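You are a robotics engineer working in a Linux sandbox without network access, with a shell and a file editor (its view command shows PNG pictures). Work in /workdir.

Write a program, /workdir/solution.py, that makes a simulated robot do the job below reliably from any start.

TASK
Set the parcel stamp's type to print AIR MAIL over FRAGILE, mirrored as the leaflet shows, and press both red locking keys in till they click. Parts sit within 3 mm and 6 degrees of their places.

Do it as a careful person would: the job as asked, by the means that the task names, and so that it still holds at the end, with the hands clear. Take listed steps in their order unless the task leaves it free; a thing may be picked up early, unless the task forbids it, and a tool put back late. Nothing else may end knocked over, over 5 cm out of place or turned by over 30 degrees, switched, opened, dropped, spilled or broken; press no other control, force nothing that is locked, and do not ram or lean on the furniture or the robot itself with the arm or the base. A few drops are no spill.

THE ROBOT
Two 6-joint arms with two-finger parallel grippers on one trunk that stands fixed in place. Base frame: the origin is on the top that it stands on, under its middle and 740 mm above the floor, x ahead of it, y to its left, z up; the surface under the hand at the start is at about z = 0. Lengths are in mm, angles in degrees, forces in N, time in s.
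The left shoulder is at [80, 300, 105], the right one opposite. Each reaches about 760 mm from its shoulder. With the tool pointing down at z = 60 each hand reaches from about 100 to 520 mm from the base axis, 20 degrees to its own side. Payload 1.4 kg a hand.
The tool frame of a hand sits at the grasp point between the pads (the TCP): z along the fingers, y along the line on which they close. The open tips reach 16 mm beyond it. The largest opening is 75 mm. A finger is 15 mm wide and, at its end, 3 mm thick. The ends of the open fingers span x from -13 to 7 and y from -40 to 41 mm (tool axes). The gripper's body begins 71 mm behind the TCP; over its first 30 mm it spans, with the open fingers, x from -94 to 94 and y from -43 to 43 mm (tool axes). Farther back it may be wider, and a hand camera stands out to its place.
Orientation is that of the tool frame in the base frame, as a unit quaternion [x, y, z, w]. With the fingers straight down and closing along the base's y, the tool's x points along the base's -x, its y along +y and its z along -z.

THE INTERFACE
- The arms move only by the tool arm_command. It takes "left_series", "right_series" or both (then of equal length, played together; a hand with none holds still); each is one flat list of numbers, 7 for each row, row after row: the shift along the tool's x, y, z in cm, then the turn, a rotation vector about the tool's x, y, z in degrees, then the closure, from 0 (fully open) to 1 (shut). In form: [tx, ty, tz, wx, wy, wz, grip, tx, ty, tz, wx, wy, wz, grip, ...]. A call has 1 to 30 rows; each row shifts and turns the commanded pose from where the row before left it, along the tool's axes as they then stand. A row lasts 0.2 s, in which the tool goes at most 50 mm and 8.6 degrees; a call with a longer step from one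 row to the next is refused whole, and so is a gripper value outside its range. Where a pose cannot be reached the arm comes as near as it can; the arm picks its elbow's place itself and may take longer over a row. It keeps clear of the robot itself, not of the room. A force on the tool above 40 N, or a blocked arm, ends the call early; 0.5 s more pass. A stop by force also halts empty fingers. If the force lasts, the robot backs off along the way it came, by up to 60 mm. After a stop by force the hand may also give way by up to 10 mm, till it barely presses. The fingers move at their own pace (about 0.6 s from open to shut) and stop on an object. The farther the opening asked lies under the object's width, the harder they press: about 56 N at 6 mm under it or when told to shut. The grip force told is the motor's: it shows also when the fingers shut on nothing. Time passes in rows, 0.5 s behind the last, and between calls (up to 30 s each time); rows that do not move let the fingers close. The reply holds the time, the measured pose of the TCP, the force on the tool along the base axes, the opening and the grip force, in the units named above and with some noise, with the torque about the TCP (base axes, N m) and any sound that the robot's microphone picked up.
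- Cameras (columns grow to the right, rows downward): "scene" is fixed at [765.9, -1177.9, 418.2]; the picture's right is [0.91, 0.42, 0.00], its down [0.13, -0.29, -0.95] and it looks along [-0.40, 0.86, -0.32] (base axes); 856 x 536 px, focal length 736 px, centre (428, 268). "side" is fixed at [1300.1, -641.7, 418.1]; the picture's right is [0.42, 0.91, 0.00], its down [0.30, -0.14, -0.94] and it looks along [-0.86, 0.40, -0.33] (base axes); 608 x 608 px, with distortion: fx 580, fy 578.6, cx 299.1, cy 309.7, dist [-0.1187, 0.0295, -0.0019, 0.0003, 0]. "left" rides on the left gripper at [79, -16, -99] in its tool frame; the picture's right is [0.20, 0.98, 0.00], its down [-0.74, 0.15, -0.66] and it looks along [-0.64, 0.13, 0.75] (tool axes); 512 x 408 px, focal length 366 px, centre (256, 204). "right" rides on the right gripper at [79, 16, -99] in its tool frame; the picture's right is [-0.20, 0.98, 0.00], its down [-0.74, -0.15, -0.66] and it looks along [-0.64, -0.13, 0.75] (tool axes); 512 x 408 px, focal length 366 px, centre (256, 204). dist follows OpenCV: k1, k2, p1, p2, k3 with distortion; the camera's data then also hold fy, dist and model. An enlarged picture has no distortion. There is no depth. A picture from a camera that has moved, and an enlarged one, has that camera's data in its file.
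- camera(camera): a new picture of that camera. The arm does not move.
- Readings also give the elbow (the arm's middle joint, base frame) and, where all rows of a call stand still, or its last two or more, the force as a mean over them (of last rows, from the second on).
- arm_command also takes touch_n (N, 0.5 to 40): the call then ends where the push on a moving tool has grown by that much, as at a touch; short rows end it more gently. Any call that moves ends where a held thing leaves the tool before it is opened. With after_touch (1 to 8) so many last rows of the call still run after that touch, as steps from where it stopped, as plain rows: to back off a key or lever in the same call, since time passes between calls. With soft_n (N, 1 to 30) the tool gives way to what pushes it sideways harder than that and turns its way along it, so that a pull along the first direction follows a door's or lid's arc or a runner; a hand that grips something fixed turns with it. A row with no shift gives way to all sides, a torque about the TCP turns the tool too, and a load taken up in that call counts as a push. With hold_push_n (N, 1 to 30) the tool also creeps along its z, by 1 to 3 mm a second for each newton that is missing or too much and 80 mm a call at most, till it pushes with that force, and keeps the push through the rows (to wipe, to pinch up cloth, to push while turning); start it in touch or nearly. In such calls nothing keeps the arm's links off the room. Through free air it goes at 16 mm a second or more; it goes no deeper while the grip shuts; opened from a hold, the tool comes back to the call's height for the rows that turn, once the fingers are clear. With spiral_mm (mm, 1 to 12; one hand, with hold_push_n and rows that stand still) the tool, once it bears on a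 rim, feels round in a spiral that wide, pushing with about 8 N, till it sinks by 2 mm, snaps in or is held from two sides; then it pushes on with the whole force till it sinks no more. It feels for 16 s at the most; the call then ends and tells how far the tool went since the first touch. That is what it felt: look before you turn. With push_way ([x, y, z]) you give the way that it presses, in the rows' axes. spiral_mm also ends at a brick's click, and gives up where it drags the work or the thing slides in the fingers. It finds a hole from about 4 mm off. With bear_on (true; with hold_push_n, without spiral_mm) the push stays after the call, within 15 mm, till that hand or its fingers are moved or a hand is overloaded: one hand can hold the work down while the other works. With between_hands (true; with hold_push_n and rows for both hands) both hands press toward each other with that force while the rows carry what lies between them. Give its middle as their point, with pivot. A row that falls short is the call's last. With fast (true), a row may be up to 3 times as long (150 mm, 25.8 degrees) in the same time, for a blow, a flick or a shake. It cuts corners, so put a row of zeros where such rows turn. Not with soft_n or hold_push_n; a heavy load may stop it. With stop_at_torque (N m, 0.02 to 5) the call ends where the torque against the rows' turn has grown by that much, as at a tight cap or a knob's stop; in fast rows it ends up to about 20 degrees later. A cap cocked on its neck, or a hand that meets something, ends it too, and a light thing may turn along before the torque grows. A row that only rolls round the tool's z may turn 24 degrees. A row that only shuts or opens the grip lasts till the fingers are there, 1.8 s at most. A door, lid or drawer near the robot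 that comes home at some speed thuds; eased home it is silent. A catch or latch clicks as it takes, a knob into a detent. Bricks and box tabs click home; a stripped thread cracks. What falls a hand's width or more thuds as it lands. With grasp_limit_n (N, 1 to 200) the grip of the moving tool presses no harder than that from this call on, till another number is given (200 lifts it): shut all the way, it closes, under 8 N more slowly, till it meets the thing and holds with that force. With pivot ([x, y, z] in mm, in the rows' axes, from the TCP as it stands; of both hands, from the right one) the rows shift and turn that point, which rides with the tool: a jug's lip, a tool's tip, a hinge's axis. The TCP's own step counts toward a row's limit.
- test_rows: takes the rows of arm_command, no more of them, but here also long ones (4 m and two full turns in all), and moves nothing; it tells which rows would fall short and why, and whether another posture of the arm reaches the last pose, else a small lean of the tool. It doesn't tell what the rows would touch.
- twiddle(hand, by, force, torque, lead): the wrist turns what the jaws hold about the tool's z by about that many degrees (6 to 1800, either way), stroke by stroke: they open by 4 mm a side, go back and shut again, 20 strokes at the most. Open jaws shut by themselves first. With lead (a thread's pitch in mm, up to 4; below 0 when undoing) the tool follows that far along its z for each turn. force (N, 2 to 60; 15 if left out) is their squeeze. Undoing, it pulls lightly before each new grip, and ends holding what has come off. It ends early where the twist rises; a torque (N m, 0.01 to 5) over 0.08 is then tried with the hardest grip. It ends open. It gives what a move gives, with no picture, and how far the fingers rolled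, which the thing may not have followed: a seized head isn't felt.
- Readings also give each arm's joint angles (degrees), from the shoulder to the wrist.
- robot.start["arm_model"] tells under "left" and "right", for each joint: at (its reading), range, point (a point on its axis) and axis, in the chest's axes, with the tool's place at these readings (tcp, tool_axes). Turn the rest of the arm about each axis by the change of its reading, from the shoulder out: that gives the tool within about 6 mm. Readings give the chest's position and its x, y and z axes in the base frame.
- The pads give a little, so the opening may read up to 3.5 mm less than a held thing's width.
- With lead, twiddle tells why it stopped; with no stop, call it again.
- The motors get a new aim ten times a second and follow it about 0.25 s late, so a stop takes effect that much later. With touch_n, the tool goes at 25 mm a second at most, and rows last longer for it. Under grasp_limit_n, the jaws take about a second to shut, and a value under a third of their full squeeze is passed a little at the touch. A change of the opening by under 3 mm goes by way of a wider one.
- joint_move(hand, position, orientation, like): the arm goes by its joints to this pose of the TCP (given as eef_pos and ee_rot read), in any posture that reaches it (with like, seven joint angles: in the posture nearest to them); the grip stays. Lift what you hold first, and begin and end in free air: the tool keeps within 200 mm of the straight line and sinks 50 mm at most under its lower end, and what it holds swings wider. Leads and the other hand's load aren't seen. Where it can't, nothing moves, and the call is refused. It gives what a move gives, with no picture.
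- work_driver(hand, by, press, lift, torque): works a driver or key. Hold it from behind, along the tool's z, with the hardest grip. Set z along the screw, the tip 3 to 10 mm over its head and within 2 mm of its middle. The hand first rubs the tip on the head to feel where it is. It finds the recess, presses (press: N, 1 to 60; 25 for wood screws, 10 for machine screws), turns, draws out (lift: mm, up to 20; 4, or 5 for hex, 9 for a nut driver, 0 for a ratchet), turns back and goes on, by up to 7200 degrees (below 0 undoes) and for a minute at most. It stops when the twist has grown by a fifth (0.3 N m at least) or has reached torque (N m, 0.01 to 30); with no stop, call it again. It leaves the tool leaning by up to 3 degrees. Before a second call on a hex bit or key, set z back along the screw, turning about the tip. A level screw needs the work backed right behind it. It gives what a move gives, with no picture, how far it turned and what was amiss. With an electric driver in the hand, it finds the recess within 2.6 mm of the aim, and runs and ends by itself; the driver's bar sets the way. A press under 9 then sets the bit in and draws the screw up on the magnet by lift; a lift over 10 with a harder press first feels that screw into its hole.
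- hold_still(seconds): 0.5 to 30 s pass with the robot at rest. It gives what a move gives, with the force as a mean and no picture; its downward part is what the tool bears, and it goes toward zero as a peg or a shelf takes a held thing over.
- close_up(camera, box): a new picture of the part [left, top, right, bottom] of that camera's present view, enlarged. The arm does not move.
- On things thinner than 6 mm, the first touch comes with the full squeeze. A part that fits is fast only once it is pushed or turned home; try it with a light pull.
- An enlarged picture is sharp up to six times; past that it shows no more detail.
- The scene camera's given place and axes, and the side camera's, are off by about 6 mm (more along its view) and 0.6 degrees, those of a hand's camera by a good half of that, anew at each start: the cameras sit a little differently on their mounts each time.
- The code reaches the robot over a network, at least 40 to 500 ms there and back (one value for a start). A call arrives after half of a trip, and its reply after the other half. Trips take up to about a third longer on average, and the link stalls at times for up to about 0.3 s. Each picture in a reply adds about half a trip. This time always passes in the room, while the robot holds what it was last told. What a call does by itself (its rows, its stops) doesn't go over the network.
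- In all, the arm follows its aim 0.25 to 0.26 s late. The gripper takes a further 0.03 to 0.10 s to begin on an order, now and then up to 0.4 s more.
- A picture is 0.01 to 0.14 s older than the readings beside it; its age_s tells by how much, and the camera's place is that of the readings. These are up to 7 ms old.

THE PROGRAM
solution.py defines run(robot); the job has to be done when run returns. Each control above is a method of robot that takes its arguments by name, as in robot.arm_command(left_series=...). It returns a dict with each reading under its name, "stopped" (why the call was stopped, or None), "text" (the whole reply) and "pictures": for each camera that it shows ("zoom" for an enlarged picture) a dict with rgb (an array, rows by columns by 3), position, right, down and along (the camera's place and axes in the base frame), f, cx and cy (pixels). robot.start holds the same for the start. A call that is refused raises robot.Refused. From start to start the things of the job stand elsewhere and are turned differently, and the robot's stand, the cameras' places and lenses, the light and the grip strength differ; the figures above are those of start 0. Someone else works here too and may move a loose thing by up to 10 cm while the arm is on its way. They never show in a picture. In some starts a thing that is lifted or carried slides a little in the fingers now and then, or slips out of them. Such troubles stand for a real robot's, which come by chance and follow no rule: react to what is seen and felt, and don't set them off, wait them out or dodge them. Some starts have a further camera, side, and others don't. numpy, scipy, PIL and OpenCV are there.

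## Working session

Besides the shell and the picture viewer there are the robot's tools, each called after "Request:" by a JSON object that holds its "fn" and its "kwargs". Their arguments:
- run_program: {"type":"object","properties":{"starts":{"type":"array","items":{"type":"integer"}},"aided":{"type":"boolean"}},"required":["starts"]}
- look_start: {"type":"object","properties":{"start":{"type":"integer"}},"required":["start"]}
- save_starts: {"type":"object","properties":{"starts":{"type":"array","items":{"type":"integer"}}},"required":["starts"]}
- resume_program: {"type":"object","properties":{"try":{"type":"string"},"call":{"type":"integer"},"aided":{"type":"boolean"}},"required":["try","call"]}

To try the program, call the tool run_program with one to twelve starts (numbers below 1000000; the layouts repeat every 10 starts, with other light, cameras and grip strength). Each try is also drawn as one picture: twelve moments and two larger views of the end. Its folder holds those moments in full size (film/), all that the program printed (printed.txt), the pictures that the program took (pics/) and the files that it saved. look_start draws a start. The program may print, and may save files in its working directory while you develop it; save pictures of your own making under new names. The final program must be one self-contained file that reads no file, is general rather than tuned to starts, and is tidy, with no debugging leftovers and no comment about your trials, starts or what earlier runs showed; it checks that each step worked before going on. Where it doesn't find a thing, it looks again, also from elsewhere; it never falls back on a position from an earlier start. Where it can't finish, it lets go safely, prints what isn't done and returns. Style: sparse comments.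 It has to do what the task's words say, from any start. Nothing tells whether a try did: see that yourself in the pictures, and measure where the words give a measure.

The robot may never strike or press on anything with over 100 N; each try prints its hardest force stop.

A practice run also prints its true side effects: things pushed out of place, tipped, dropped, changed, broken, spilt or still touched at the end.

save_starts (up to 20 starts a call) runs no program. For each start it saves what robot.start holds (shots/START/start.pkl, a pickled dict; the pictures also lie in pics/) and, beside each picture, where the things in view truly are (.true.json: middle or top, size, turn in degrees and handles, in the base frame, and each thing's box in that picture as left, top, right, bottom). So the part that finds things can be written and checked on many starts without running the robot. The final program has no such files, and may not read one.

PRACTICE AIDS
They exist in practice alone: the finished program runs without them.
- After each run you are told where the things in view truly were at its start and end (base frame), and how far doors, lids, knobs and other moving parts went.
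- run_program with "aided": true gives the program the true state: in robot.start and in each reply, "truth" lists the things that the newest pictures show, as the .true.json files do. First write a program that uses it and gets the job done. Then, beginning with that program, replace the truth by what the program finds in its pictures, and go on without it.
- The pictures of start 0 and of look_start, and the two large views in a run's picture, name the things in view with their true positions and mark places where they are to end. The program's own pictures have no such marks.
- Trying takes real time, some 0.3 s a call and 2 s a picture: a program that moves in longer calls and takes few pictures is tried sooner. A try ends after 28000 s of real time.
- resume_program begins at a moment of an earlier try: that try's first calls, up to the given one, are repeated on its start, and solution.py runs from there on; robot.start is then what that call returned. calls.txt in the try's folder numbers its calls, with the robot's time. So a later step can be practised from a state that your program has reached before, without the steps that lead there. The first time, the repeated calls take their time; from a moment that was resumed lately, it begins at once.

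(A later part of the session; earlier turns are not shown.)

```bash
sed -n 1121,1680p /workdir/solution.py
```

```text
        tight, places = np.array([room(q) - 1.5 for q in ends]), np.array([fk(q)[:3, 3] for q in ends])

        def free(a, b, berth):
            for q in joint_steps(a, b, 15, 5):
                away = norm(fk(q)[:3, 3] - places, axis=1, keepdims=True)
                if (room(q) < np.minimum(tight + away / 5, np.clip(away / 8, berth, 22)).min(0)).any():
                    return False
            return True

        def exits(q):
            T = fk(q)
            azimuth, radius = q[0], norm(T[:2, 3] - BASE[:2])
            raised = [shift(z=max(30, height - T[2, 3])) @ T for height in (90, 150)] + [T @ shift(z=-80)]
            stations = (min(radius, 420), 200, 25), (min(radius, 280), 170, 5), (310, 190, 22)
            first = [ik(U) for U in raised if self.arm.slack(U) > 1]
            second = [ik(U) for U in (polar(azimuth, *station, q[5]) for station in stations) if self.arm.slack(U) > 1]
            return [[q]] + [[q, a] for a in first + second] + [[q, a, b] for a in first for b in second]

        ways = [a + b[::-1] for a in exits(ends[0]) for b in exits(ends[1])]
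        ways.sort(key=lambda way: abs(np.diff(way, axis=0)).max(1).sum() + 10 * len(way))
        known, refusals = {}, 0
        for berth, way in itertools.product((22, 12), ways):
            legs = {(a.tobytes(), b.tobytes(), berth): (a, b) for a, b in zip(way, way[1:])}
            if all(known.get(name, True) for name in legs) and all(
                    name in known or known.setdefault(name, free(*leg, berth)) for name, leg in legs.items()):
                poses = [fk(q) for leg in legs.values() for q in joint_steps(*leg)]
                if self.arm.allows(poses + list(beyond), opening):
                    return poses
                refusals += 1
                if refusals == (2 if beyond else 6):
                    break
        return None

    def travel(self, goal, opening=None, way=None):
        way = way or self.route(goal, self.arm.opening if opening is None else opening)
        if way is None:
            raise Setback("no free way")
        if opening is not None:
            self.arm.set_jaws(opening)
        stopped = self.arm.play(way + [goal])
        if not stopped and (np.array(gap(self.arm.T, goal)) > (6, 2.5)).any():
            self.arm.aim = self.arm.told  # from here on, the aim makes up for the sag
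            stopped = self.arm.line(goal)
        if stopped:
            raise Setback(stopped)

    def reaches(self, goal):
        """Goes to a pose if a way leads there."""
        way = self.route(goal, FULL_OPENING)
        if way:
            self.travel(goal, FULL_OPENING, way)
        return bool(way)

    def facing(self, target, R, distance):
        """The tool's pose, turned as R, in which the camera has a point in good sight."""
        return pose(R, target - R @ (self.arm.calibration.mount[:3, 3] + distance * GAZE))

    def roomy(self, T, boxes, room=25):
        return self.arm.slack(T) > 2.5 and boxes.clearance(ik(T), hand_balls(FULL_OPENING)) > room

    def find_stamp(self):
        """A first fit of the stamp, as the uncalibrated arm sees it."""
        views = []
        for azimuth, radius in ((10, 270), (10, 170), (40, 230), (-25, 230), (70, 230), (-55, 230)):
            if not self.reaches(polar(azimuth, radius, *((190, 12) if radius > 200 else (150, 0)))):
                continue
            views.append(self.arm.look())
            self.white = table_colour(views)
            patch = wood_patch(views[-1], self.white)
            if len(patch) < 1500:
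                continue
            target = np.median(views[-1].on_level(patch, STAMP_TOP), 0)
            for tilt, roll in ((8, 0), (16, -35), (16, 35), (24, 0)):
                T = self.facing(target, polar(heading(target - BASE), 0, 0, tilt, roll)[:3, :3], 215 + 2 * tilt)
                if norm(T[:2, 3] - BASE[:2]) > 370 or not self.roomy(T, self.obstacles()) or not self.reaches(T):
                    continue
                view = self.arm.look()
                patch = wood_patch(view, self.white)
                if len(patch) < 1500:
                    break
                target, turn = np.median(view.on_level(patch, STAMP_TOP), 0), grain_heading(view, patch)
                fit = search_stamp(view, [pose(rz(turn + 90 * k), target) for k in range(4)], 42)
                reverse = search_stamp(view, [fit.T @ pose(rz(180))], 0)
                if fully_seen(fit) and stamp_merit(fit) > 1.1 * stamp_merit(reverse):
                    return fit
        raise Setback("the stamp is not in sight")

    def calibrate(self):
        arm, fits, views = self.arm, [self.find_stamp()], []
        self.stamp, _ = arm.calibration.solve(fits)
        behind = pose(rz(heading(self.stamp[:3, 3] - BASE) - 90), (*self.stamp[:2, 3], 0))
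        self.leaflet = leaflet_boxes(behind @ shift(y=110), 500)
        boxes, postures = self.obstacles(), []
        for _ in range(4000):
            R = rz(heading(self.stamp[:3, 3] - BASE)) @ rot(self.rng.uniform(-1, 1, 3) * (35, 35, 0)) @ DOWN
            R = R @ rz(self.rng.uniform(-100, 100))
            T = self.facing(self.stamp[:3, 3], R, self.rng.uniform(215, 330))
            if (R @ GAZE)[2] < -.7 and T[2, 3] > 125 and self.roomy(T, boxes, 35):
                postures.append(ik(T))
            if len(postures) == 300:
                break
        used = [ik(arm.T)]
        while len(fits) < 14 and len(used) < min(24, len(postures)):
            spread = norm((np.array(postures)[:, None] - used) * (1, 1, 1, 1, 1, .35), axis=2).min(1)
            used.append(postures[spread.argmax()])
            if not self.reaches(fk(used[-1])):
                continue
            views.append(arm.look())
            fit = search_stamp(views[-1], [self.stamp], 30 if len(fits) < 5 else 12)
            if fully_seen(fit):
                fits.append(fit)
                self.stamp, _ = arm.calibration.solve(fits)
        if len(fits) < 6:
            raise Setback("the stamp cannot be measured")
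        self.stamp, misfits = arm.calibration.solve(fits)
        fits = [fit for fit, misfit in zip(fits, misfits) if misfit < 2.5 * np.median(misfits)]
        self.stamp, _ = arm.calibration.solve(fits, finger_tips(views))
        self.spots = np.vstack([self.spots, apply(self.stamp, STAMP_RIM)])
        self.unseen = np.ones(len(self.spots), bool)
        return views

    def find_leaflet(self, views):
        for azimuth in (20, 50, -10, 80):
            if self.reaches(polar(azimuth, min(300, norm(self.stamp[:2, 3] - BASE[:2]) + 30), 260, 30)):
                views = views + [self.arm.look()]
        views = [self.arm.locate(view) for view in views]
        for view in views:
            for box in STAMP_BOXES:
                view.hide(apply(self.stamp, corners(*box)), 4)
        self.white = table_colour(views)
        T, share = search_leaflet(views[-4:], self.stamp)
        if share > .45:
            self.leaflet = leaflet_boxes(T)

    def in_sight(self, view, points, boxes):
        """Which points a view shows near enough, from a fair angle, and unhidden."""
        ray = points - view.eye
        slope = -ray[:, 2] / norm(ray, axis=1)
        good = (norm(ray, axis=1) < 560) & (slope > .45) & (slope < .94) & (ray @ view.T[:3, 2] > 50)
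        for offset in ((14, 0, 0), (-14, 0, 0), (0, 14, 0), (0, -14, 0)):
            if good.any():
                good[good] = view.sees(points[good] + view.T[:3, :3] @ offset)
        good[good] = ~boxes.screens(view.eye, points[good])
        return good

    def note_trays(self, view, boxes):
        red, _, bright = view.tint(self.white)
        points = self.cells.reshape(-1, 3) + (0, 0, TRAY_TOP - 2)
        seen = self.in_sight(view, points, boxes)
        green = sample(((red < -.06) & (bright < -.25)).astype(np.float32), view.project(points[seen]))
        self.green.reshape(-1)[seen] += 2 * green - .7
        mask = cv2.morphologyEx((self.green > 0).astype(np.uint8), cv2.MORPH_CLOSE, np.ones((3, 3)))
        count, labels = cv2.connectedComponents(mask)
        self.trays = []
        for cells in (self.cells[labels == i] for i in range(1, count)):
            (x, y), size, turn = cv2.minAreaRect(cells[:, :2].astype(np.float32))
            if len(cells) > 12 and max(size) < 420:
                half = np.array(size) / 2 + CELL / 3
                self.trays.append((pose(rz(turn), (x, y, 0)), (*-half, 0), (*half, TRAY_TOP - 1)))

    def on_stamp(self, point):
        return point[2] > STAMP_TOP / 2 and (abs(apply(inv(self.stamp), point)[:2]) < np.add(STAMP_HALF, 14)).all()

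    def level_at(self, point):
        if self.on_stamp(point):
            return STAMP_TOP - CHANNEL_DEPTH / 2
        return TRAY_TOP if self.trays and Boxes(self.trays).distance(np.array([(*point[:2], 4)]))[0] < -3.9 else 0

    def close_up(self, point, but=None):
        """An enlarged picture of a point, with what is known to stand before it masked."""
        near = self.arm.zoom(point, 75)
        around = point + corners((-8, -8, -5), (8, 8, 8))
        red, yellow, _ = near.tint(self.white)
        wood = ((red > .17) & (red > .6 * yellow) & (red < abs(yellow) + .3)).astype(np.uint8)
        for T, lo, hi in self.obstacles(but).boxes:
            if not self.on_stamp(point) if T is self.stamp else norm(T[:3, 3] - point) > 15 and hi[2] > TRAY_TOP - 1:
                if Boxes([(T, lo, hi)]).screens(near.eye, around).any():
                    mask = near.outline(apply(T, corners(lo, hi)))
                    if T is self.stamp:
                        mask &= cv2.dilate(cv2.morphologyEx(wood, cv2.MORPH_OPEN, np.ones((3, 3))), np.ones((7, 7)))
                    near.free &= 1 - mask
        return near

    def read(self, view, point, level, is_key, expected=None):
        """The part near a point, or None. From afar its distance is told best by what it rests on."""
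        part = read_part(view, self.white, point, level, is_key, expected)
        if not part and self.obstacles(expected).distance(point[None])[0] < 28:
            part = read_part(view, self.white, point, level, is_key, expected, leaning=True)
        if part and norm(part.place - view.eye) > 230 and not self.on_stamp(part.place):
            ray = part.place - view.eye
            part.T[:3, 3] += ray / ray[2] * (self.level_at(part.place) - part.bottom)
        return part

    def record(self, reading):
        """Enters a reading as the part known at that place, or as a new one."""
        alike = [part for part in self.parts if (part.kind == KEY) == (reading.kind == KEY)
                 and norm(part.place - reading.place) < (15 if part.kind != reading.kind or not part.kind else 18)]
        if not alike:
            self.parts.append(reading)
            return reading
        part = min(alike, key=lambda part: norm(part.place - reading.place))
        part.adopt(reading)
        return part

    def observe(self, view, on_stamp=False):
        """Brings the trays and the loose parts up to date with a wide picture: those on the table, or on the stamp."""
        boxes = Boxes(self.fixtures())
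        self.note_trays(view, boxes)
        self.unseen &= ~self.in_sight(view, self.spots, boxes)
        for is_key, colour in enumerate(part_colours(view, self.white)):
            fresh = (colour > .5).astype(np.uint8) & view.free
            for part in [part for part in self.parts if (part.kind == KEY) == is_key]:
                scale = view.scale(part.place)
                if (fresh & view.outline(part.corners(), 7 * scale)).sum() < 8 * scale ** 2:
                    if self.in_sight(view, part.place[None], self.obstacles(part))[0]:
                        self.lose(part)
            if on_stamp:
                fresh &= view.outline(apply(self.stamp, corners(np.r_[STAMP_HALF, 0], -np.r_[STAMP_HALF, 0])))
            else:
                fresh &= 1 - view.outline(apply(self.stamp, corners(*STAMP_BOXES[1])), view.scale(self.stamp[:3, 3]))
            tried = []
            for _ in range(14):
                for part in self.parts + self.set_parts():
                    fresh &= 1 - view.outline(part.corners(), 6 * view.scale(part.place))
                seeds = [seed for seed in self.seeds(view, fresh, boxes, on_stamp)
                         if all(norm(seed - other) > 8 for other in tried)]
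                if not seeds:
                    break
                tried.append(seeds[0])
                reading = self.read(self.close_up(seeds[0]), seeds[0], self.level_at(seeds[0]), is_key)
                if reading:
                    self.record(reading)

    def seeds(self, view, mask, boxes, on_stamp):
        """Where patches of a part's colour and size lie, nearest first."""
        _, _, stats, middles = cv2.connectedComponentsWithStats(cv2.morphologyEx(mask, cv2.MORPH_OPEN, np.ones((2, 2))))
        found = []
        for (_, _, width, height, area), middle in zip(stats[1:], middles[1:]):
            seed = view.on_level(middle, self.level_at(view.on_level(middle, STAMP_TOP if on_stamp else 16)) + 10)
            scale, inside = view.scale(seed), (middle > 8).all() and (middle < np.array(mask.shape[::-1]) - 8).all()
            if (inside and area > 35 * scale ** 2 and max(width, height) < 85 * scale and norm(seed - view.eye) < 600
                    and norm(seed - BASE) < 810 and seed[0] > -10 and not boxes.screens(view.eye, seed[None])[0]):
                found.append(seed)
        return sorted(found, key=lambda seed: norm(seed - view.eye))

    def lose(self, part, reach=135):
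        """Forgets a part, and that the table around it has been searched."""
        if part in self.parts:
            self.parts.remove(part)
        self.unseen |= norm((self.spots - part.place)[:, :2], axis=1) < reach
        self.focus = part.place

    def viewpoints(self, targets, nearest, farthest, count=160):
        """Safe poses, drawn at random, that have one of the targets in the picture."""
        boxes, found = self.obstacles(), []
        for _ in range(8 * count):
            target = targets[self.rng.integers(len(targets))]
            R = polar(heading(target - BASE), 0, 0, *self.rng.uniform((-25, -110), (55, 110)))[:3, :3]
            R = rot(np.r_[target[:2] - BASE[:2], 0] / norm(target[:2] - BASE[:2]) * self.rng.uniform(-35, 35)) @ R
            T = self.facing(target, R, self.rng.uniform(nearest, farthest))
            if T[2, 3] > 70 and norm(T[:2, 3] - BASE[:2]) < 560 and ik(T)[2] > 45 and self.roomy(T, boxes):
                found.append(T)
                if len(found) == count:
                    break
        return found

    def visit(self, poses, worth):
        """Goes to the pose whose picture would be worth most; False if none is worth anything."""
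        here = ik(self.arm.goal)
        rated = [(worth(self.arm.imagine(T)) / (1 + abs(ik(T) - here).max() / 300), T) for T in poses]
        return any(value > 0 and self.reaches(T) for value, T in sorted(rated, key=lambda r: -r[0])[:5])

    def search(self, least=0.):
        """Looks at more of the table, first near the stamp or the last loss; False if no view would add that much."""
        boxes = Boxes(self.fixtures())
        spots = self.spots[self.unseen & (boxes.distance(self.spots) > 6)]
        weights = np.exp(-(norm(spots - (self.stamp[:3, 3] if self.focus is None else self.focus), axis=1) / 400) ** 2)
        if not len(spots):
            return False
        poses = self.viewpoints(self.rng.choice(spots, 200, p=weights / weights.sum()), 220, 480)
        if not self.visit(poses, lambda view: weights @ self.in_sight(view, spots, boxes) - least):
            return False
        self.observe(self.arm.look())
        return True

    def reread(self, part, lenient=False):
        """Measures a part anew; False if it is not there. If lenient, its colour in its place is proof enough."""
        view = self.close_up(part.place, part)
        reading = self.read(view, part.place, max(0, part.bottom), part.kind == KEY, part)
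        if reading is None or norm(reading.place - part.place) > 25:
            whole = view.outline(part.corners())
            colour = part_colours(view, self.white)[part.kind == KEY][whole & view.free > 0]
            return lenient and (len(colour) < whole.sum() / 4 or colour.mean() > .25)
        if any(other is not part and norm((other.place - reading.place)[:2]) < 10 for other in self.parts):
            return False
        part.adopt(reading)
        ray = part.place - view.eye
        if part.kind in (KEY, BLANK) and norm(ray) < min(230, 2 * abs(ray @ part.T[:3, 0])):  # only its wide side tells
            part.T = find_foot(view, self.white, part)
        return True

    def examine(self, part, merit=lambda way, distance: min(way[2], .7) / distance ** 2):
        """Measures a part from a place where nothing hides it; False if there is no such place."""
        boxes = self.obstacles(part)
        core, rim = (part.place + corners((-half, -half, -4), (half, half, 8)) for half in (7, 16))

        def worth(view):
            ray = view.eye - part.place
            if ray[2] < .35 * norm(ray) or boxes.screens(view.eye, core).any():
                return 0
            return (1.5 - boxes.screens(view.eye, rim).mean()) * merit(ray / norm(ray), norm(ray))

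        if not self.visit(self.viewpoints([part.place], 190, 400, 300), worth):
            return False
        if not self.reread(part):
            self.lose(part)
        return True

    def inspect(self, part):
        """Looks for a block's letter on the faces not seen yet; False if no view shows more."""
        normals = part.unseen_faces()
        part.looks += 1
        if part.looks > 4 or not (normals[:, 2] > -.5).any():
            return False
        return self.examine(part, lambda way, _: (normals @ way - .42).clip(0, .25).sum())

    def view_stamp(self):
        """A picture of the whole stamp from a new side, and the stamp's pose in it."""
        top = apply(self.stamp, list(itertools.product((-90, -30, 30, 90), (-45, 45), [16])))
        boxes, last = Boxes(robot_boxes() + self.leaflet), self.arm.imagine(self.arm.T).eye

        def worth(view):
            way = view.eye - top.mean(0)
            novelty = min(90, norm(view.eye - last))
            return self.in_sight(view, top, boxes).mean() ** 4 * way[2] ** 2 / norm(way) ** 2.5 * novelty

        for nearest in (230, 300, 370):
            if not self.visit(self.viewpoints([self.stamp[:3, 3]], nearest, nearest + 70, 300), worth):
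                continue
            view = self.arm.look()
            bare = self.without_parts(view)
            fit, patch = search_stamp(bare, [self.stamp], 6), wood_patch(view, self.white)
            if fit.quality() < .6 and len(patch) > 1000:
                turn = wrap(grain_heading(view, patch) - heading(self.stamp[:, 0]), 90)
                guess = pose(rz(turn) @ self.stamp[:3, :3], np.median(view.on_level(patch, STAMP_TOP), 0))
                fit = search_stamp(view, [guess], 42)
            if fit.quality() >= .6:
                if gap(fit.T, self.stamp)[0] > 7:
                    self.stamp = pose(rz(heading(fit.T[:, 0])), (*fit.T[:2, 3], STAMP_TOP))
                return view, fit.T
        raise Setback("the stamp is not in sight")

    def without_parts(self, view):
        bare = copy.copy(view)
        for part in self.set_parts() + self.parts + ([self.held.at(view.hand @ self.held.T)] if self.held else []):
            bare.hide(part.corners(), 2 * view.scale(self.stamp[:3, 3]))
        return bare


# ---------------------------------------------------------------- picking up and putting down

TIP = np.array([1.5, 0, 16])  # the middle of the fingertips' end
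FINGER = np.array([(x, 0, z) for z in np.arange(16, -10, -.5) for x in (finger_back(z), 7)])  # its outline
HOVER, RELEASE_OPENING = 45, 31
LOOK_HEIGHTS = (16, 24, 32, HOVER, 75, 110)
SETTING_PITCHES = {1: (24, 16, 32, 6, 40), -1: (0, 12, -12, 24, -24)}  # the camera over the free channel, or the row
FLIPS = ((50, -33), (42, -33), (48, -25), (36, -33))  # pitch on the camera's side, and on the other


def level(v):
    return np.r_[v[:2], 0] / norm(v[:2])


def squared(R):
    """The nearest turn that leaves one axis upright."""
    axis = abs(R[2]).argmax()
    up = R[:, axis] * np.sign(R[2, axis])
    lean = np.cross(up, UP)
    return rot(lean / max(norm(lean), 1e-9) * math.degrees(math.asin(norm(lean)))) @ R


class Grasp:
    """The hand on a resting part. A positive pitch lowers the camera; `release` is the pitch for letting go."""

    def __init__(self, part, closing, pitch, forward=0., rise=0., release=None, final=False, bonus=0., roll=0.):
        self.part, self.pitch, self.final, self.bonus = part, pitch, final, bonus
        self.release = pitch if release is None else release
        self.closing = level(closing)
        R = np.column_stack([np.cross(self.closing, -UP), self.closing, -UP])
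        tip = part.place + forward * R[:, 0] + rise * UP
        R = R @ ry(-pitch) @ rz(roll)
        self.T = pose(R, tip - R @ TIP)
        self.way = (UP - R[:, 2]) / norm(UP - R[:, 2])
        across = abs(R[:, 1] @ part.T[:3, :3])
        self.width, self.skew = across @ part.size, math.degrees(math.acos(min(1, across.max())))
        self.openings, self.loose, self.look = self.width + np.array([16, 10, 5]), False, LOOK_HEIGHTS[0]

    def above(self, distance=None):
        return shift(*self.way * (max(HOVER, self.look) if distance is None else distance)) @ self.T

    def poses(self):
        return [self.T, self.above(15), self.above()]

    def hold(self):
        """The part's pose in the tool's frame."""
        return inv(self.T) @ self.part.T


class Drag(Grasp):
    """The open hand lies flat and rolled, which reaches farthest; its lower fingertip draws a part by its top."""

    def __init__(self, part, sweep, side, turn, pitch, roll, opening, beyond):
        super().__init__(part, rz(heading(part.place - BASE) + side * turn)[:, 1], pitch, roll=side * roll)
        tip = (part.place + beyond * np.cross(self.closing, UP))[:2]
        corner = 7, -side * (opening / 2 + 3), 16
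        self.T[:3, 3] = (*tip, part.corners()[:, 2].max() + 3) - self.T[:3, :3] @ corner
        self.way, self.sweep, self.openings, self.bonus = level(self.way) * .5 + UP, sweep, [opening], beyond / 10

    def poses(self):
        later = [shift(*self.sweep * share - 6 * UP) @ self.T for share in (0, .5, 1)]
        return super().poses() + later + [shift(*self.sweep) @ self.above()]


def setting_grasps(part):
    """Grasps that leave the part's foot free for the channel, and its side free for its neighbour."""
    for T, (side, pitches) in itertools.product(part.frames(), SETTING_PITCHES.items()):
        pitches = [pitch for pitch in pitches if pitch > 0 or part.kind in STROKES]  # else the foot does not show
        for rank, pitch in enumerate(pitches if T[2, 2] > .9 else ()):
            ahead, _, down = ((FINGER - TIP) @ ry(-pitch).T).T
            height = 10.5 + down.max()
            overlap = (-side * ahead[height - down < TYPE_SIZE[2] + LETTER_RISE]).max() - part.size[0] / 2
            forward = side * max(0, overlap + (2.5 if part.kind == KEY else 1.2))
            yield Grasp(part.at(T), side * T[:3, 1], pitch, forward, height - part.size[2] / 2,
                        final=True, bonus=.15 * side - .07 * rank)


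def turning_grasps(part):
    """Grasps from which the part can be tipped so that its face comes nearer to the top."""
    R = part.T[:3, :3]
    faces = [] if R[2, 2] > .5 else [R[:, 2]] if R[2, 2] > -.5 else [R[:, 0], R[:, 1], -R[:, 0], -R[:, 1]]
    for face, (low, high) in itertools.product(faces, FLIPS):
        yield Grasp(part, np.cross(-UP, face), low, release=high, bonus=(low - high) / 80)
        yield Grasp(part, np.cross(UP, face), high, release=low, bonus=(low - high) / 80)


def carrying_grasps(part):
    for axis, side in itertools.product(range(3), (-1, 1)):
        if abs(part.T[2, axis]) < .5:
            for pitch in (10, 25, -5, -20, 38, 46, 52, 56):
                for forward, rise in ((0, 1), (4, 3), (-4, 2), (6, 6))[:4 if pitch > 30 else 3]:
                    yield Grasp(part, side * part.T[:3, axis], pitch, forward, rise, min(pitch, max(pitch - 15, 25)))


def loose_grasps(part):
    """Grasps that are not square to the part. The more askew, the deeper they must be, or they squeeze it out."""
    outward = heading(part.place - BASE)
    ways = [(turn, pitch, 0) for turn in range(0, 360, 10) for pitch in (-20, 0, 20, 35)]
    ways += itertools.product(range(-30, 31, 5), range(47, 62, 2), (-24, -16, -8, 0, 8, 16, 24, 28, 32))
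    for (turn, pitch, roll), (forward, rise) in itertools.product(ways, ((-4, 1), (-4, 5.5), (0, 3), (0, 5.5))):
        grasp = Grasp(part, rz(outward + turn)[:, 1], pitch, forward, rise, roll=roll)
        grasp.loose, grasp.bonus = True, -grasp.skew / 25 - (forward + rise + abs(roll) / 3) / 20
        if abs(wrap(heading(grasp.T[:, 1]) - part.yaw, 90)) + 3 * forward < 18:
            yield grasp


def awkwardness(spots, boxes):
    room, radius = boxes.distance(spots * (1, 1, 0) + (0, 0, 5)), norm(spots[:, :2] - BASE[:2], axis=1)
    return (70 - room).clip(0) / 25 + ((radius - 320) / 120) ** 2


def sweeps(part, boxes):
    """The three best free ways along the table that bring a far part nearer."""
    outward, found = part.place - BASE, []
    for turn, length in itertools.product(range(90, 271, 15), (15, 25, 40, 60)):
        path = part.place + np.outer(np.linspace(0, length, 5), rz(heading(outward) + turn)[:, 0])
        room = boxes.distance(path * (1, 1, 0) + (0, 0, 5))
        gain = -np.diff(awkwardness(path, boxes)).sum() - length / 150
        if norm(outward) > 560 and gain > 0 and room.min() >= min(18, room[0]):
            found.append((gain, path[-1] - path[0]))
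    return [sweep for _, sweep in sorted(found, key=lambda f: -f[0])[:3]]


def drags(part, boxes):
    for way in itertools.product(
            sweeps(part, boxes), (1, -1), (-16, -6, 4, 14), (62, 68, 74, 80), (55, 70, 82), (45, 70), (0, 5, 10)):
        yield Drag(part, *way)


class Hand:
    """Gets a part into the grip that suits its place, turning it on the table as often as that takes."""

    def __init__(self, scene):
        self.scene, self.arm = scene, scene.arm
        self.table = np.float32([(0, 0), BASE[:2], scene.stamp[:2, 3]])  # an outline that is sure to be table
        self.grasp = None
        self.mishaps = []  # poses of the tool at which something went wrong

    @contextlib.contextmanager
    def attempt(self, T):
        self.mishaps.append(T)
        yield
        self.mishaps.pop()

    def tried(self, T):
        return sum(math.exp(-norm(gap(T, mishap)) ** 2 / 600) for mishap in self.mishaps)

    def hidden(self, part, T, boxes):
        """How much of a part the camera would not see with the tool at a pose."""
        view, points = self.arm.imagine(T), part.place + corners((-8, -8, -8), (8, 8, 8))
        return (boxes.screens(view.eye, points) | (abs(view.project(points) - view.c) > view.c - 10).any(1)).mean()

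    def confirm(self, part, lenient=False):
        """Measures a part anew, if it shows from here; False if it is gone."""
        self.arm.steady()
        hidden = self.hidden(part, self.arm.T, self.scene.obstacles(part))
        return hidden > .7 or self.scene.reread(part, lenient or hidden > .2)

    def choose_look(self, grasp, boxes):
        """Sets the height for the last look on a grasp's way down, and tells how poor that look will be."""
        poorest = math.inf
        for height in LOOK_HEIGHTS:
            if height / 400 < poorest and (height <= HOVER or self.ease([grasp.above(height)], boxes, grasp.opening)):
                poor = self.hidden(grasp.part, grasp.above(height - 4), boxes) + height / 400
                poorest, grasp.look = min((poorest, grasp.look), (poor, height))
        return poorest

    def ease(self, poses, boxes, opening):
        """From 0 to 2, by the room and the joints' play left in these poses; 0 if one of them cannot be taken."""
        slack = min(self.arm.slack(T) for T in poses)
        if slack < 1:
            return 0
        balls = hand_balls(opening)
        room = 5
        for T in poses:
            room = min(room, boxes.clearance(ik(T), balls))
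            if room < 1:
                return 0
        return min(slack, 15) / 15 + room / 5

    def rate(self, grasp, boxes, slot):
        grasp.ease = 0
        for opening, worth in zip(grasp.openings, (1, .8, .55)) if self.arm.slack(grasp.T) >= 1 else ():
            ease = self.ease(grasp.poses(), boxes, opening) * worth
            if ease > grasp.ease:
                grasp.ease, grasp.opening = ease, opening
            if ease > 1.6:
                break
        if grasp.ease and grasp.final:
            T, pushed = slot @ inv(grasp.hold()), slot @ shift(8) @ inv(grasp.hold())
            ease = self.ease([T, shift(z=35) @ T], boxes, RELEASE_OPENING) if self.arm.slack(pushed) > 1 else 0
            grasp.ease = min(grasp.ease, ease and .6 + ease)
        return grasp.ease

    def useful_grasps(self, part):
        return list(turning_grasps(part)) or (list(setting_grasps(part)) if part.kind else [])

    def tight_drags(self, part, boxes):
        """The roomiest drags that there are, for a part at the very end of the reach."""
        def cost(x, sweep, side):
```

```bash
sed -n 1681,2050p /workdir/solution.py
```

```text
            drag = Drag(part, sweep, side, *x)
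            poses, balls = drag.poses(), hand_balls(drag.openings[0])
            room = min(min(2 * self.arm.slack(T), boxes.clearance(ik(T), balls)) for T in poses[:1] + poses[3:-1])
            return -min(room, 4) - 4 * drag.bonus

        ranges = (-35, 25), (66, 86), (55, 100), (20, 75), (-6 if part.setbacks > 2 else -4, 4)
        for way in itertools.product(sweeps(part, boxes)[:2], (1, -1)):
            best = differential_evolution(cost, ranges, way, maxiter=25, popsize=6, seed=0, polish=False)
            yield Drag(part, *way, *best.x)

    def plan(self, part, slot, first_rank, inertia):
        """The best way to handle a part, from the most useful rank that has one, and where to let go of it."""
        boxes, here = self.scene.obstacles(part), ik(self.arm.goal)
        self.table = cv2.convexHull(np.float32([*self.table, *(part.place[:2] for part in self.scene.parts)]))[:, 0]

        def merit(grasp):
            tried = self.tried(grasp.T) + (self.tried(slot @ inv(grasp.hold())) if grasp.final else 0)
            turn = abs(ik(grasp.T) - here).max()
            return grasp.ease + grasp.bonus - inertia * turn - .6 * tried - 2 * self.choose_look(grasp, boxes)

        useful = [] if self.scene.on_stamp(part.place) else self.useful_grasps(part)
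        ranks = ((useful, 0), (carrying_grasps(part), 0), (loose_grasps(part), .6), (drags(part, boxes), 0),
                 (self.tight_drags(part, boxes), 0), (loose_grasps(part), 0))
        for rank, (grasps, least_ease) in list(enumerate(ranks))[first_rank:]:
            possible = (g for g in grasps if self.rate(g, boxes, slot) > least_ease and self.tried(g.T) < 1.9)
            ranked = sorted(possible, key=merit, reverse=True)[:40]
            allowed = (g for g in ranked if self.scene.route(g.above(), g.opening, [shift(z=-1.5) @ g.T]))
            for grasp in itertools.islice(allowed, 6):
                if grasp.final or isinstance(grasp, Drag):
                    return grasp, rank
                grasp.rest = self.towing_place(grasp, boxes) if grasp.loose else self.resting_place(grasp, part, slot)
                if grasp.rest is not None:
                    return grasp, rank
        self.mishaps.clear()
        raise Setback("the part is out of reach")

    def on_table(self, spot, margin):
        return spot[0] > 60 and cv2.pointPolygonTest(self.table, tuple(spot[:2]), True) > margin

    def free_spots(self, boxes, near):
        """Places of bare table, the handiest first."""
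        scene = self.scene
        spots = scene.spots[~scene.unseen & (norm(scene.spots - BASE, axis=1) < 540)]
        spots = np.array([spot for spot in spots if self.on_table(spot, 10)] + [near])
        spots = spots[boxes.distance(spots * (1, 1, 0) + (0, 0, 5)) > 32]
        chosen = []
        for spot in spots[np.argsort(norm(spots - near, axis=1) / 250 + awkwardness(spots, boxes))]:
            if all(norm(spot - other) > 55 for other in chosen):
                chosen.append(spot)
        return chosen[:14]

    def resting_place(self, grasp, part, slot, least=0):
        """The tool's pose for putting a part down so that the next grasp is an easy one."""
        hold, boxes, best = grasp.hold(), self.scene.obstacles(part, near=False), (least, None)
        tipped = grasp.T[:3, :3] @ ry(grasp.pitch - grasp.release)
        for count, spot in enumerate(self.free_spots(boxes, grasp.part.place)):
            for turn in sorted(range(-165, 181, 15), key=abs):
                R = rz(turn) @ tipped
                T = self.over_table(pose(R, spot - R @ hold[:3, 3]), grasp.part.at(hold))
                ease = self.ease([T, shift(z=HOVER) @ T], boxes, grasp.width + 12)
                if ease <= max(0, best[0]):
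                    continue
                after = grasp.part.at(pose(squared((T @ hold)[:3, :3]), (T @ hold)[:3, 3]))
                after.T[2, 3] -= after.bottom
                if after.kind is None and after.T[2, 2] > -.5:
                    after.kind = BLANK
                ease = self.next_ease(after, boxes, slot, ease) - abs(turn) / 2000
                if ease > best[0] and self.scene.route(shift(z=25) @ T, grasp.width):
                    best = ease, T
            if best[0] > max(.3, 1.6 - .15 * count):
                break
        return best[1]

    def towing_place(self, grasp, boxes):
        """The tool's pose, turned as it is, for putting a loosely held part down in a handier place."""
        place = grasp.part.place
        spots = place + [rz(turn)[:, 0] * length for turn in range(0, 360, 15) for length in (50, 80, 110, 140)]
        gains = awkwardness(place[None], boxes) - awkwardness(spots, boxes)
        for spot in spots[np.argsort(-gains)][:(gains > 0).sum()]:
            T = shift(*spot - place) @ grasp.T
            if self.on_table(spot, -25) and boxes.distance(np.array([(*spot[:2], 5)]))[0] > 25:
                if self.ease([T, shift(z=25) @ T], boxes, grasp.opening):
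                    return T
        return None

    def next_ease(self, part, boxes, slot, enough):
        grasps, best = self.useful_grasps(part), 0
        for grasp in grasps:
            best = max(best, self.rate(grasp, boxes, slot) + min(0, grasp.bonus))
            if best >= enough:
                break
        return min(best, enough) if grasps else enough

    @staticmethod
    def over_table(T, held):
        """The pose at which a held part just touches the table."""
        return shift(z=-apply(T @ held.T, corners(-held.size / 2, held.size / 2))[:, 2].min()) @ T

    def follow(self, grasp, part):
        """The same grasp on a part that has been measured anew."""
        frame = min(part.frames(), key=lambda T: gap(T, grasp.part.T)[1])
        if gap(frame, grasp.part.T)[1] > 15 or part.kind != grasp.part.kind:
            raise Setback("the part does not lie as it seemed")
        turn = wrap(heading(frame[:3, :3] @ grasp.part.T[:3, :3].T @ grasp.closing) - heading(grasp.closing))
        move = pose(rz(turn), frame[:3, 3]) @ shift(*-grasp.part.place)
        grasp.T, grasp.part, grasp.closing = move @ grasp.T, part.at(frame), rz(turn) @ grasp.closing

    def find_again(self, part):
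        """A close look at a part and at what lies around it."""
        scene, kind = self.scene, part.kind
        found = self.confirm(part)
        if not found:
            scene.lose(part)
        for other in scene.parts:
            if found and other is not part and norm(other.place - part.place) < 50:
                scene.reread(other)
        scene.observe(self.arm.look(), scene.on_stamp(part.place))
        if not found or part not in scene.parts or part.kind != kind:
            raise Setback("the part is not where it was")

    def approach(self, part, slot):
        """Hovers over a part till the plan for it holds in a close look."""
        scene, rank = self.scene, 0
        for looks in range(6):
            grasp, rank = self.plan(part, slot, rank if looks > 1 else 0, (1 + looks ** 2) / 400)
            grasp.part = grasp.part.at(grasp.part.T)
            blind = self.hidden(part, grasp.above(grasp.look), scene.obstacles(part)) > .5
            if blind and not looks and scene.examine(part):
                if part not in scene.parts:
                    raise Setback("the part is not where it was")
                continue
            distance, angle = gap(self.arm.goal, grasp.above())
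            if looks and distance < 14 and angle < 12:
                return grasp
            with self.attempt(grasp.T):
                scene.travel(grasp.above(), grasp.opening)
                self.find_again(part)
        raise Setback("no grasp holds")

    def close_in(self, grasp, part):
        """From the hover down to the part, with a last look on the way."""
        arm = self.arm
        arm.set_jaws(grasp.opening)
        stopped = arm.line(grasp.above(max(32, grasp.look)), 20) or arm.line(grasp.above(grasp.look), 12)
        try:
            if stopped or not self.confirm(part, lenient=True):
                raise Setback(stopped or "the part is not between the fingers")
            self.follow(grasp, part)
            arm.settle(grasp.above(14), 1.5, mm=12)
            if arm.nudge(grasp.T, mm=7) or (arm.T - grasp.T)[:3, 3] @ grasp.way > 7:
                raise Setback("the fingers have landed on something")
        except Setback:
            arm.line(grasp.above())
            raise
        arm.settle(grasp.T, .8)

    def drag(self, drag, part):
        arm, bearing = self.arm, shift(z=-14) @ self.arm.goal
        stopped = arm.line(bearing, 2) or arm.line(shift(*drag.sweep) @ bearing, 2.5)
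        part.T = shift(*drag.sweep) @ part.T
        arm.line(shift(z=HOVER + 10) @ arm.goal, 12)
        if stopped:
            raise Setback(stopped)

    def take(self, grasp, part):
        arm, scene = self.arm, self.scene
        hold = inv(arm.T) @ grasp.part.T
        arm.jaws(0)
        across = abs(hold[1, :3]).argmax()
        narrowest, widest = (part.size.min(), grasp.width) if grasp.loose else (part.size[across],) * 2
        if not narrowest - 3.5 < arm.opening < widest + 2.5:
            arm.jaws(grasp.opening)
            arm.line(grasp.above())
            scene.lose(part)
            raise Setback("the fingers missed the part")
        lean = np.cross(hold[:3, across] * np.sign(hold[1, across]), (0, 1, 0)) * (not grasp.loose)
        part.T = pose(rot(np.degrees(lean)) @ hold[:3, :3], hold[:3, 3] * (1, 0, 1))
        scene.parts.remove(part)
        scene.held, self.grasp = part, grasp
        arm.line(grasp.above(30 if grasp.loose else HOVER), 20)
        self.check_hold()

    def feel_hold(self):
        if self.arm.opening < 8:
            self.scene.lose(self.scene.held.at(self.arm.T), 200)
            self.scene.held, self.scene.stamp_in_doubt = None, True
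            raise Setback("the part slipped out")

    def check_hold(self):
        """Measures how the held part sits; False if the picture does not show that."""
        arm, part = self.arm, self.scene.held
        self.feel_hold()
        if self.grasp.loose:
            return False
        T, quality = fit_held(arm.zoom(apply(arm.T, part.place), 52), self.scene.white, part)
        if quality > 1:
            part.T = T
        return quality > 1

    def put_down(self, T):
        arm, scene = self.arm, self.scene
        scene.travel(shift(z=25) @ T)
        self.check_hold()
        part = scene.held
        T = self.over_table(T, part)
        arm.line(shift(z=-1) @ T, 10)
        self.let_go(max(arm.opening, self.grasp.width) + 12)
        part.T = pose(squared(part.T[:3, :3]), part.place)
        part.T[2, 3] -= part.bottom
        scene.parts.append(part)

    def let_go(self, opening):
        arm, part = self.arm, self.scene.held
        part.T, self.scene.held = arm.T @ part.T, None
        arm.jaws(opening)
        way = UP - arm.goal[:3, 2]
        arm.line(shift(*way / norm(way) * HOVER) @ arm.goal, 20)

    def lay_aside(self, slot):
        """Puts the held part back on the table."""
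        rest = self.resting_place(self.grasp, self.scene.held, slot, least=-1)
        if rest is None:
            raise Setback("no room to put the part down")
        self.put_down(rest)

    def fetch(self, part, slot):
        """One pick: True if the part is now held as it is to be set. One that lies on the stamp goes to the table."""
        grasp = self.approach(part, slot)
        with self.attempt(grasp.T):
            self.close_in(grasp, part)
            (self.drag if isinstance(grasp, Drag) else self.take)(grasp, part)
        if self.scene.held and not grasp.final:
            self.put_down(grasp.rest)
        return grasp.final


# ---------------------------------------------------------------- setting the type

TEXT = ([*"AIR", BLANK, *"MAIL", KEY], [*"FRAGILE", KEY])  # each row from the end at the stamp's +x
GIVE = .1  # mm that the arm bends, unread, for each newton
HARDEST_PRESS, HARDEST_PUSH = 22, 13
MOST_LEAD = 13  # how far the aim may run ahead of the soft arm


def slot_of(row, index):
    """A part's place in the stamp's frame, with the type pushed to one end and the key to the other."""
    middle, half = CHANNELS[row]
    if TEXT[row][index] == KEY:
        return shift(KEY_SIZE[0] / 2 - half, middle, KEY_SIZE[2] / 2 - CHANNEL_DEPTH)
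    return shift(half - TYPE_SIZE[0] * (index + .5), middle, TYPE_SIZE[2] / 2 - CHANNEL_DEPTH)


def play_of(row):
    return 2 * CHANNELS[row][1] - sum(size_of(kind)[0] for kind in TEXT[row])


class Setter:
    """Sets a held part in its channel. Places are in the stamp's frame, as the last close look showed it."""

    def __init__(self, hand):
        self.hand, self.scene, self.arm = hand, hand.scene, hand.arm
        self.stamp = self.scene.stamp
        self.row, self.tight = 0, False  # the row in work, and whether it is closed up

    @property
    def lineup(self):
        return self.scene.rows[self.row]

    def held_at(self):
        return inv(self.stamp) @ self.arm.T @ self.scene.held.T

    def tool_for(self, T):
        return self.stamp @ T @ inv(self.scene.held.T)

    def move(self, x=0., z=0., mm=3):
        return self.arm.line(shift(*self.stamp[:3, :3] @ (x, 0, z)) @ self.arm.goal, mm)

    def fit_stamp(self, view):
        scene, bare = self.scene, copy.copy(view)
        if scene.held:
            bare.hide(scene.held.at(view.hand @ scene.held.T).corners(), 6)
        return fit_rails(bare, scene.stamp, sum(scene.rows, []))

    def measure(self, slot):
        """A close look at the stamp around a slot; None if the rails do not show where they should."""
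        scene = self.scene
        view = self.arm.zoom(apply(scene.stamp, (slot[0, 3], slot[1, 3] / 3, 0)) + 12 * level(self.arm.T[:3, 0]), 115)
        fit = self.fit_stamp(view)
        if fit.quality() < .4:
            return None
        self.stamp, seen = fit.T, inv(scene.stamp) @ fit.T
        scene.stamp = scene.stamp @ pose(rz(heading(seen[:, 0])), (0, seen[1, 3], 0))  # the rails tell little else
        return view

    def stands(self, view, part):
        """Whether a picture shows a part upright in its place, with the right letter the right way round."""
        if view is None:
            return False
        colour, lettered = part_colours(view, self.scene.white, shaded=True)[part.kind == KEY], part.kind in STROKES
        others = [other.at(self.stamp @ other.T).box() for row in self.scene.rows for other in row if other is not part]
        rails = [(self.stamp, (-90, y - 9, -9), (90, y + 9, -.5)) for y in (-40, 0, 40)]
        ends = [(self.stamp, (-90, y - 11, -9), (-half - .5, y + 11, -.5)) for y, half in CHANNELS]
        view.screen = Boxes(others + rails + ends)
        fits = [fit_cuboid(view, colour, self.stamp @ shift(x) @ part.T, part.size, lettered, (4, .6, .5, .3, .5, .6),
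                           self.stamp[:3, :3]) for x in (0, -3, 3, -6)]
        for fit in sorted(fits, key=Fit.quality, reverse=True)[:3]:
            if fit.quality() > .45 and apply(inv(self.stamp), fit.T[:3, 3])[2] < part.place[2] + 3:
                if lettered:
                    letter, T = read_letter(view, fit.T) or (None, fit.T)
                    if letter == part.kind and gap(T, fit.T)[1] < 90:
                        return True
                else:
                    top = apply(fit.T, face_corners(part.size * (.6, .7, 1), 2, 1))
                    if sample(colour * view.free, view.project(np.vstack([top, top.mean(0)]))).mean() > .6:
                        return True
        return False

    def check_grip(self, slot):
        """Makes sure that the fingers, as they hold the part now, will stay off the rails and the neighbours."""
        T, balls = self.tool_for(slot), hand_balls(17)
        rails = Boxes([(self.stamp @ shift(z=-2), *box) for box in STAMP_BOXES] + self.scene.leaflet)
        types = Boxes([part.at(self.stamp @ part.T).box() for part in sum(self.scene.rows, [])] + self.scene.leaflet)
        if self.arm.slack(T) < 0 or min(rails.clearance(ik(T), balls), types.clearance(ik(T), balls) + .8) < 0:
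            raise Setback("the part has shifted in the fingers")

    def hover(self, T, slot):
        """Brings the part over a place, and measures both the grip and the stamp there."""
        hand, scene = self.hand, self.scene
        self.stamp = scene.stamp
        self.check_grip(slot)
        scene.travel(self.tool_for(shift(z=CHANNEL_DEPTH + 28) @ T))
        scene.stamp_in_doubt = True
        for height in (19, 28, 38):
            hand.feel_hold()
            self.arm.line(self.tool_for(shift(z=CHANNEL_DEPTH + height) @ T), 8)
            if hand.check_hold() and self.measure(slot):
                self.stamp = shift(z=(STAMP_TOP + 1 - self.stamp[2, 3]) / 2) @ self.stamp  # the height shows poorly
                self.check_grip(slot)
                return
        raise Setback("the part or the stamp is not as it was")

    def sink(self, depth):
        """Goes down through what should be free air."""
        end, steps = self.arm.T[2, 3] - depth, math.ceil(depth / 8)
        for left in range(steps)[::-1]:
            if self.move(z=-depth / steps, mm=4) or self.arm.T[2, 3] > end + left * depth / steps + 4:
                raise Setback("something is in the way")

    def steer(self, T, tries, mm=40):
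        """Nudges the part toward a pose in all but the way of the channel."""
        self.hand.feel_hold()
        self.arm.settle(self.tool_for(shift(self.held_at()[0, 3] - T[0, 3]) @ T), .6, tries, mm=mm)
        self.hand.feel_hold()

    def slide(self, x):
        """Eases the part along over the channel, to a place or up against what stands before that."""
        for least, most in ((.7, 20), (1.5, 3)):
            missing = x - self.held_at()[0, 3]
            if abs(missing) > least and self.move(x=np.clip(missing, -most, most)):
                raise Setback("the part is stuck")
            self.hand.feel_hold()

    def push(self, distance):
        """Pushes along the channel by so much, or till the hand stalls; then takes the strain off."""
        arm, sign = self.arm, np.sign(distance)
        way, start = sign * self.stamp[:3, 0], arm.T

        def lead():
            return way @ (arm.goal - arm.T)[:3, 3]
```

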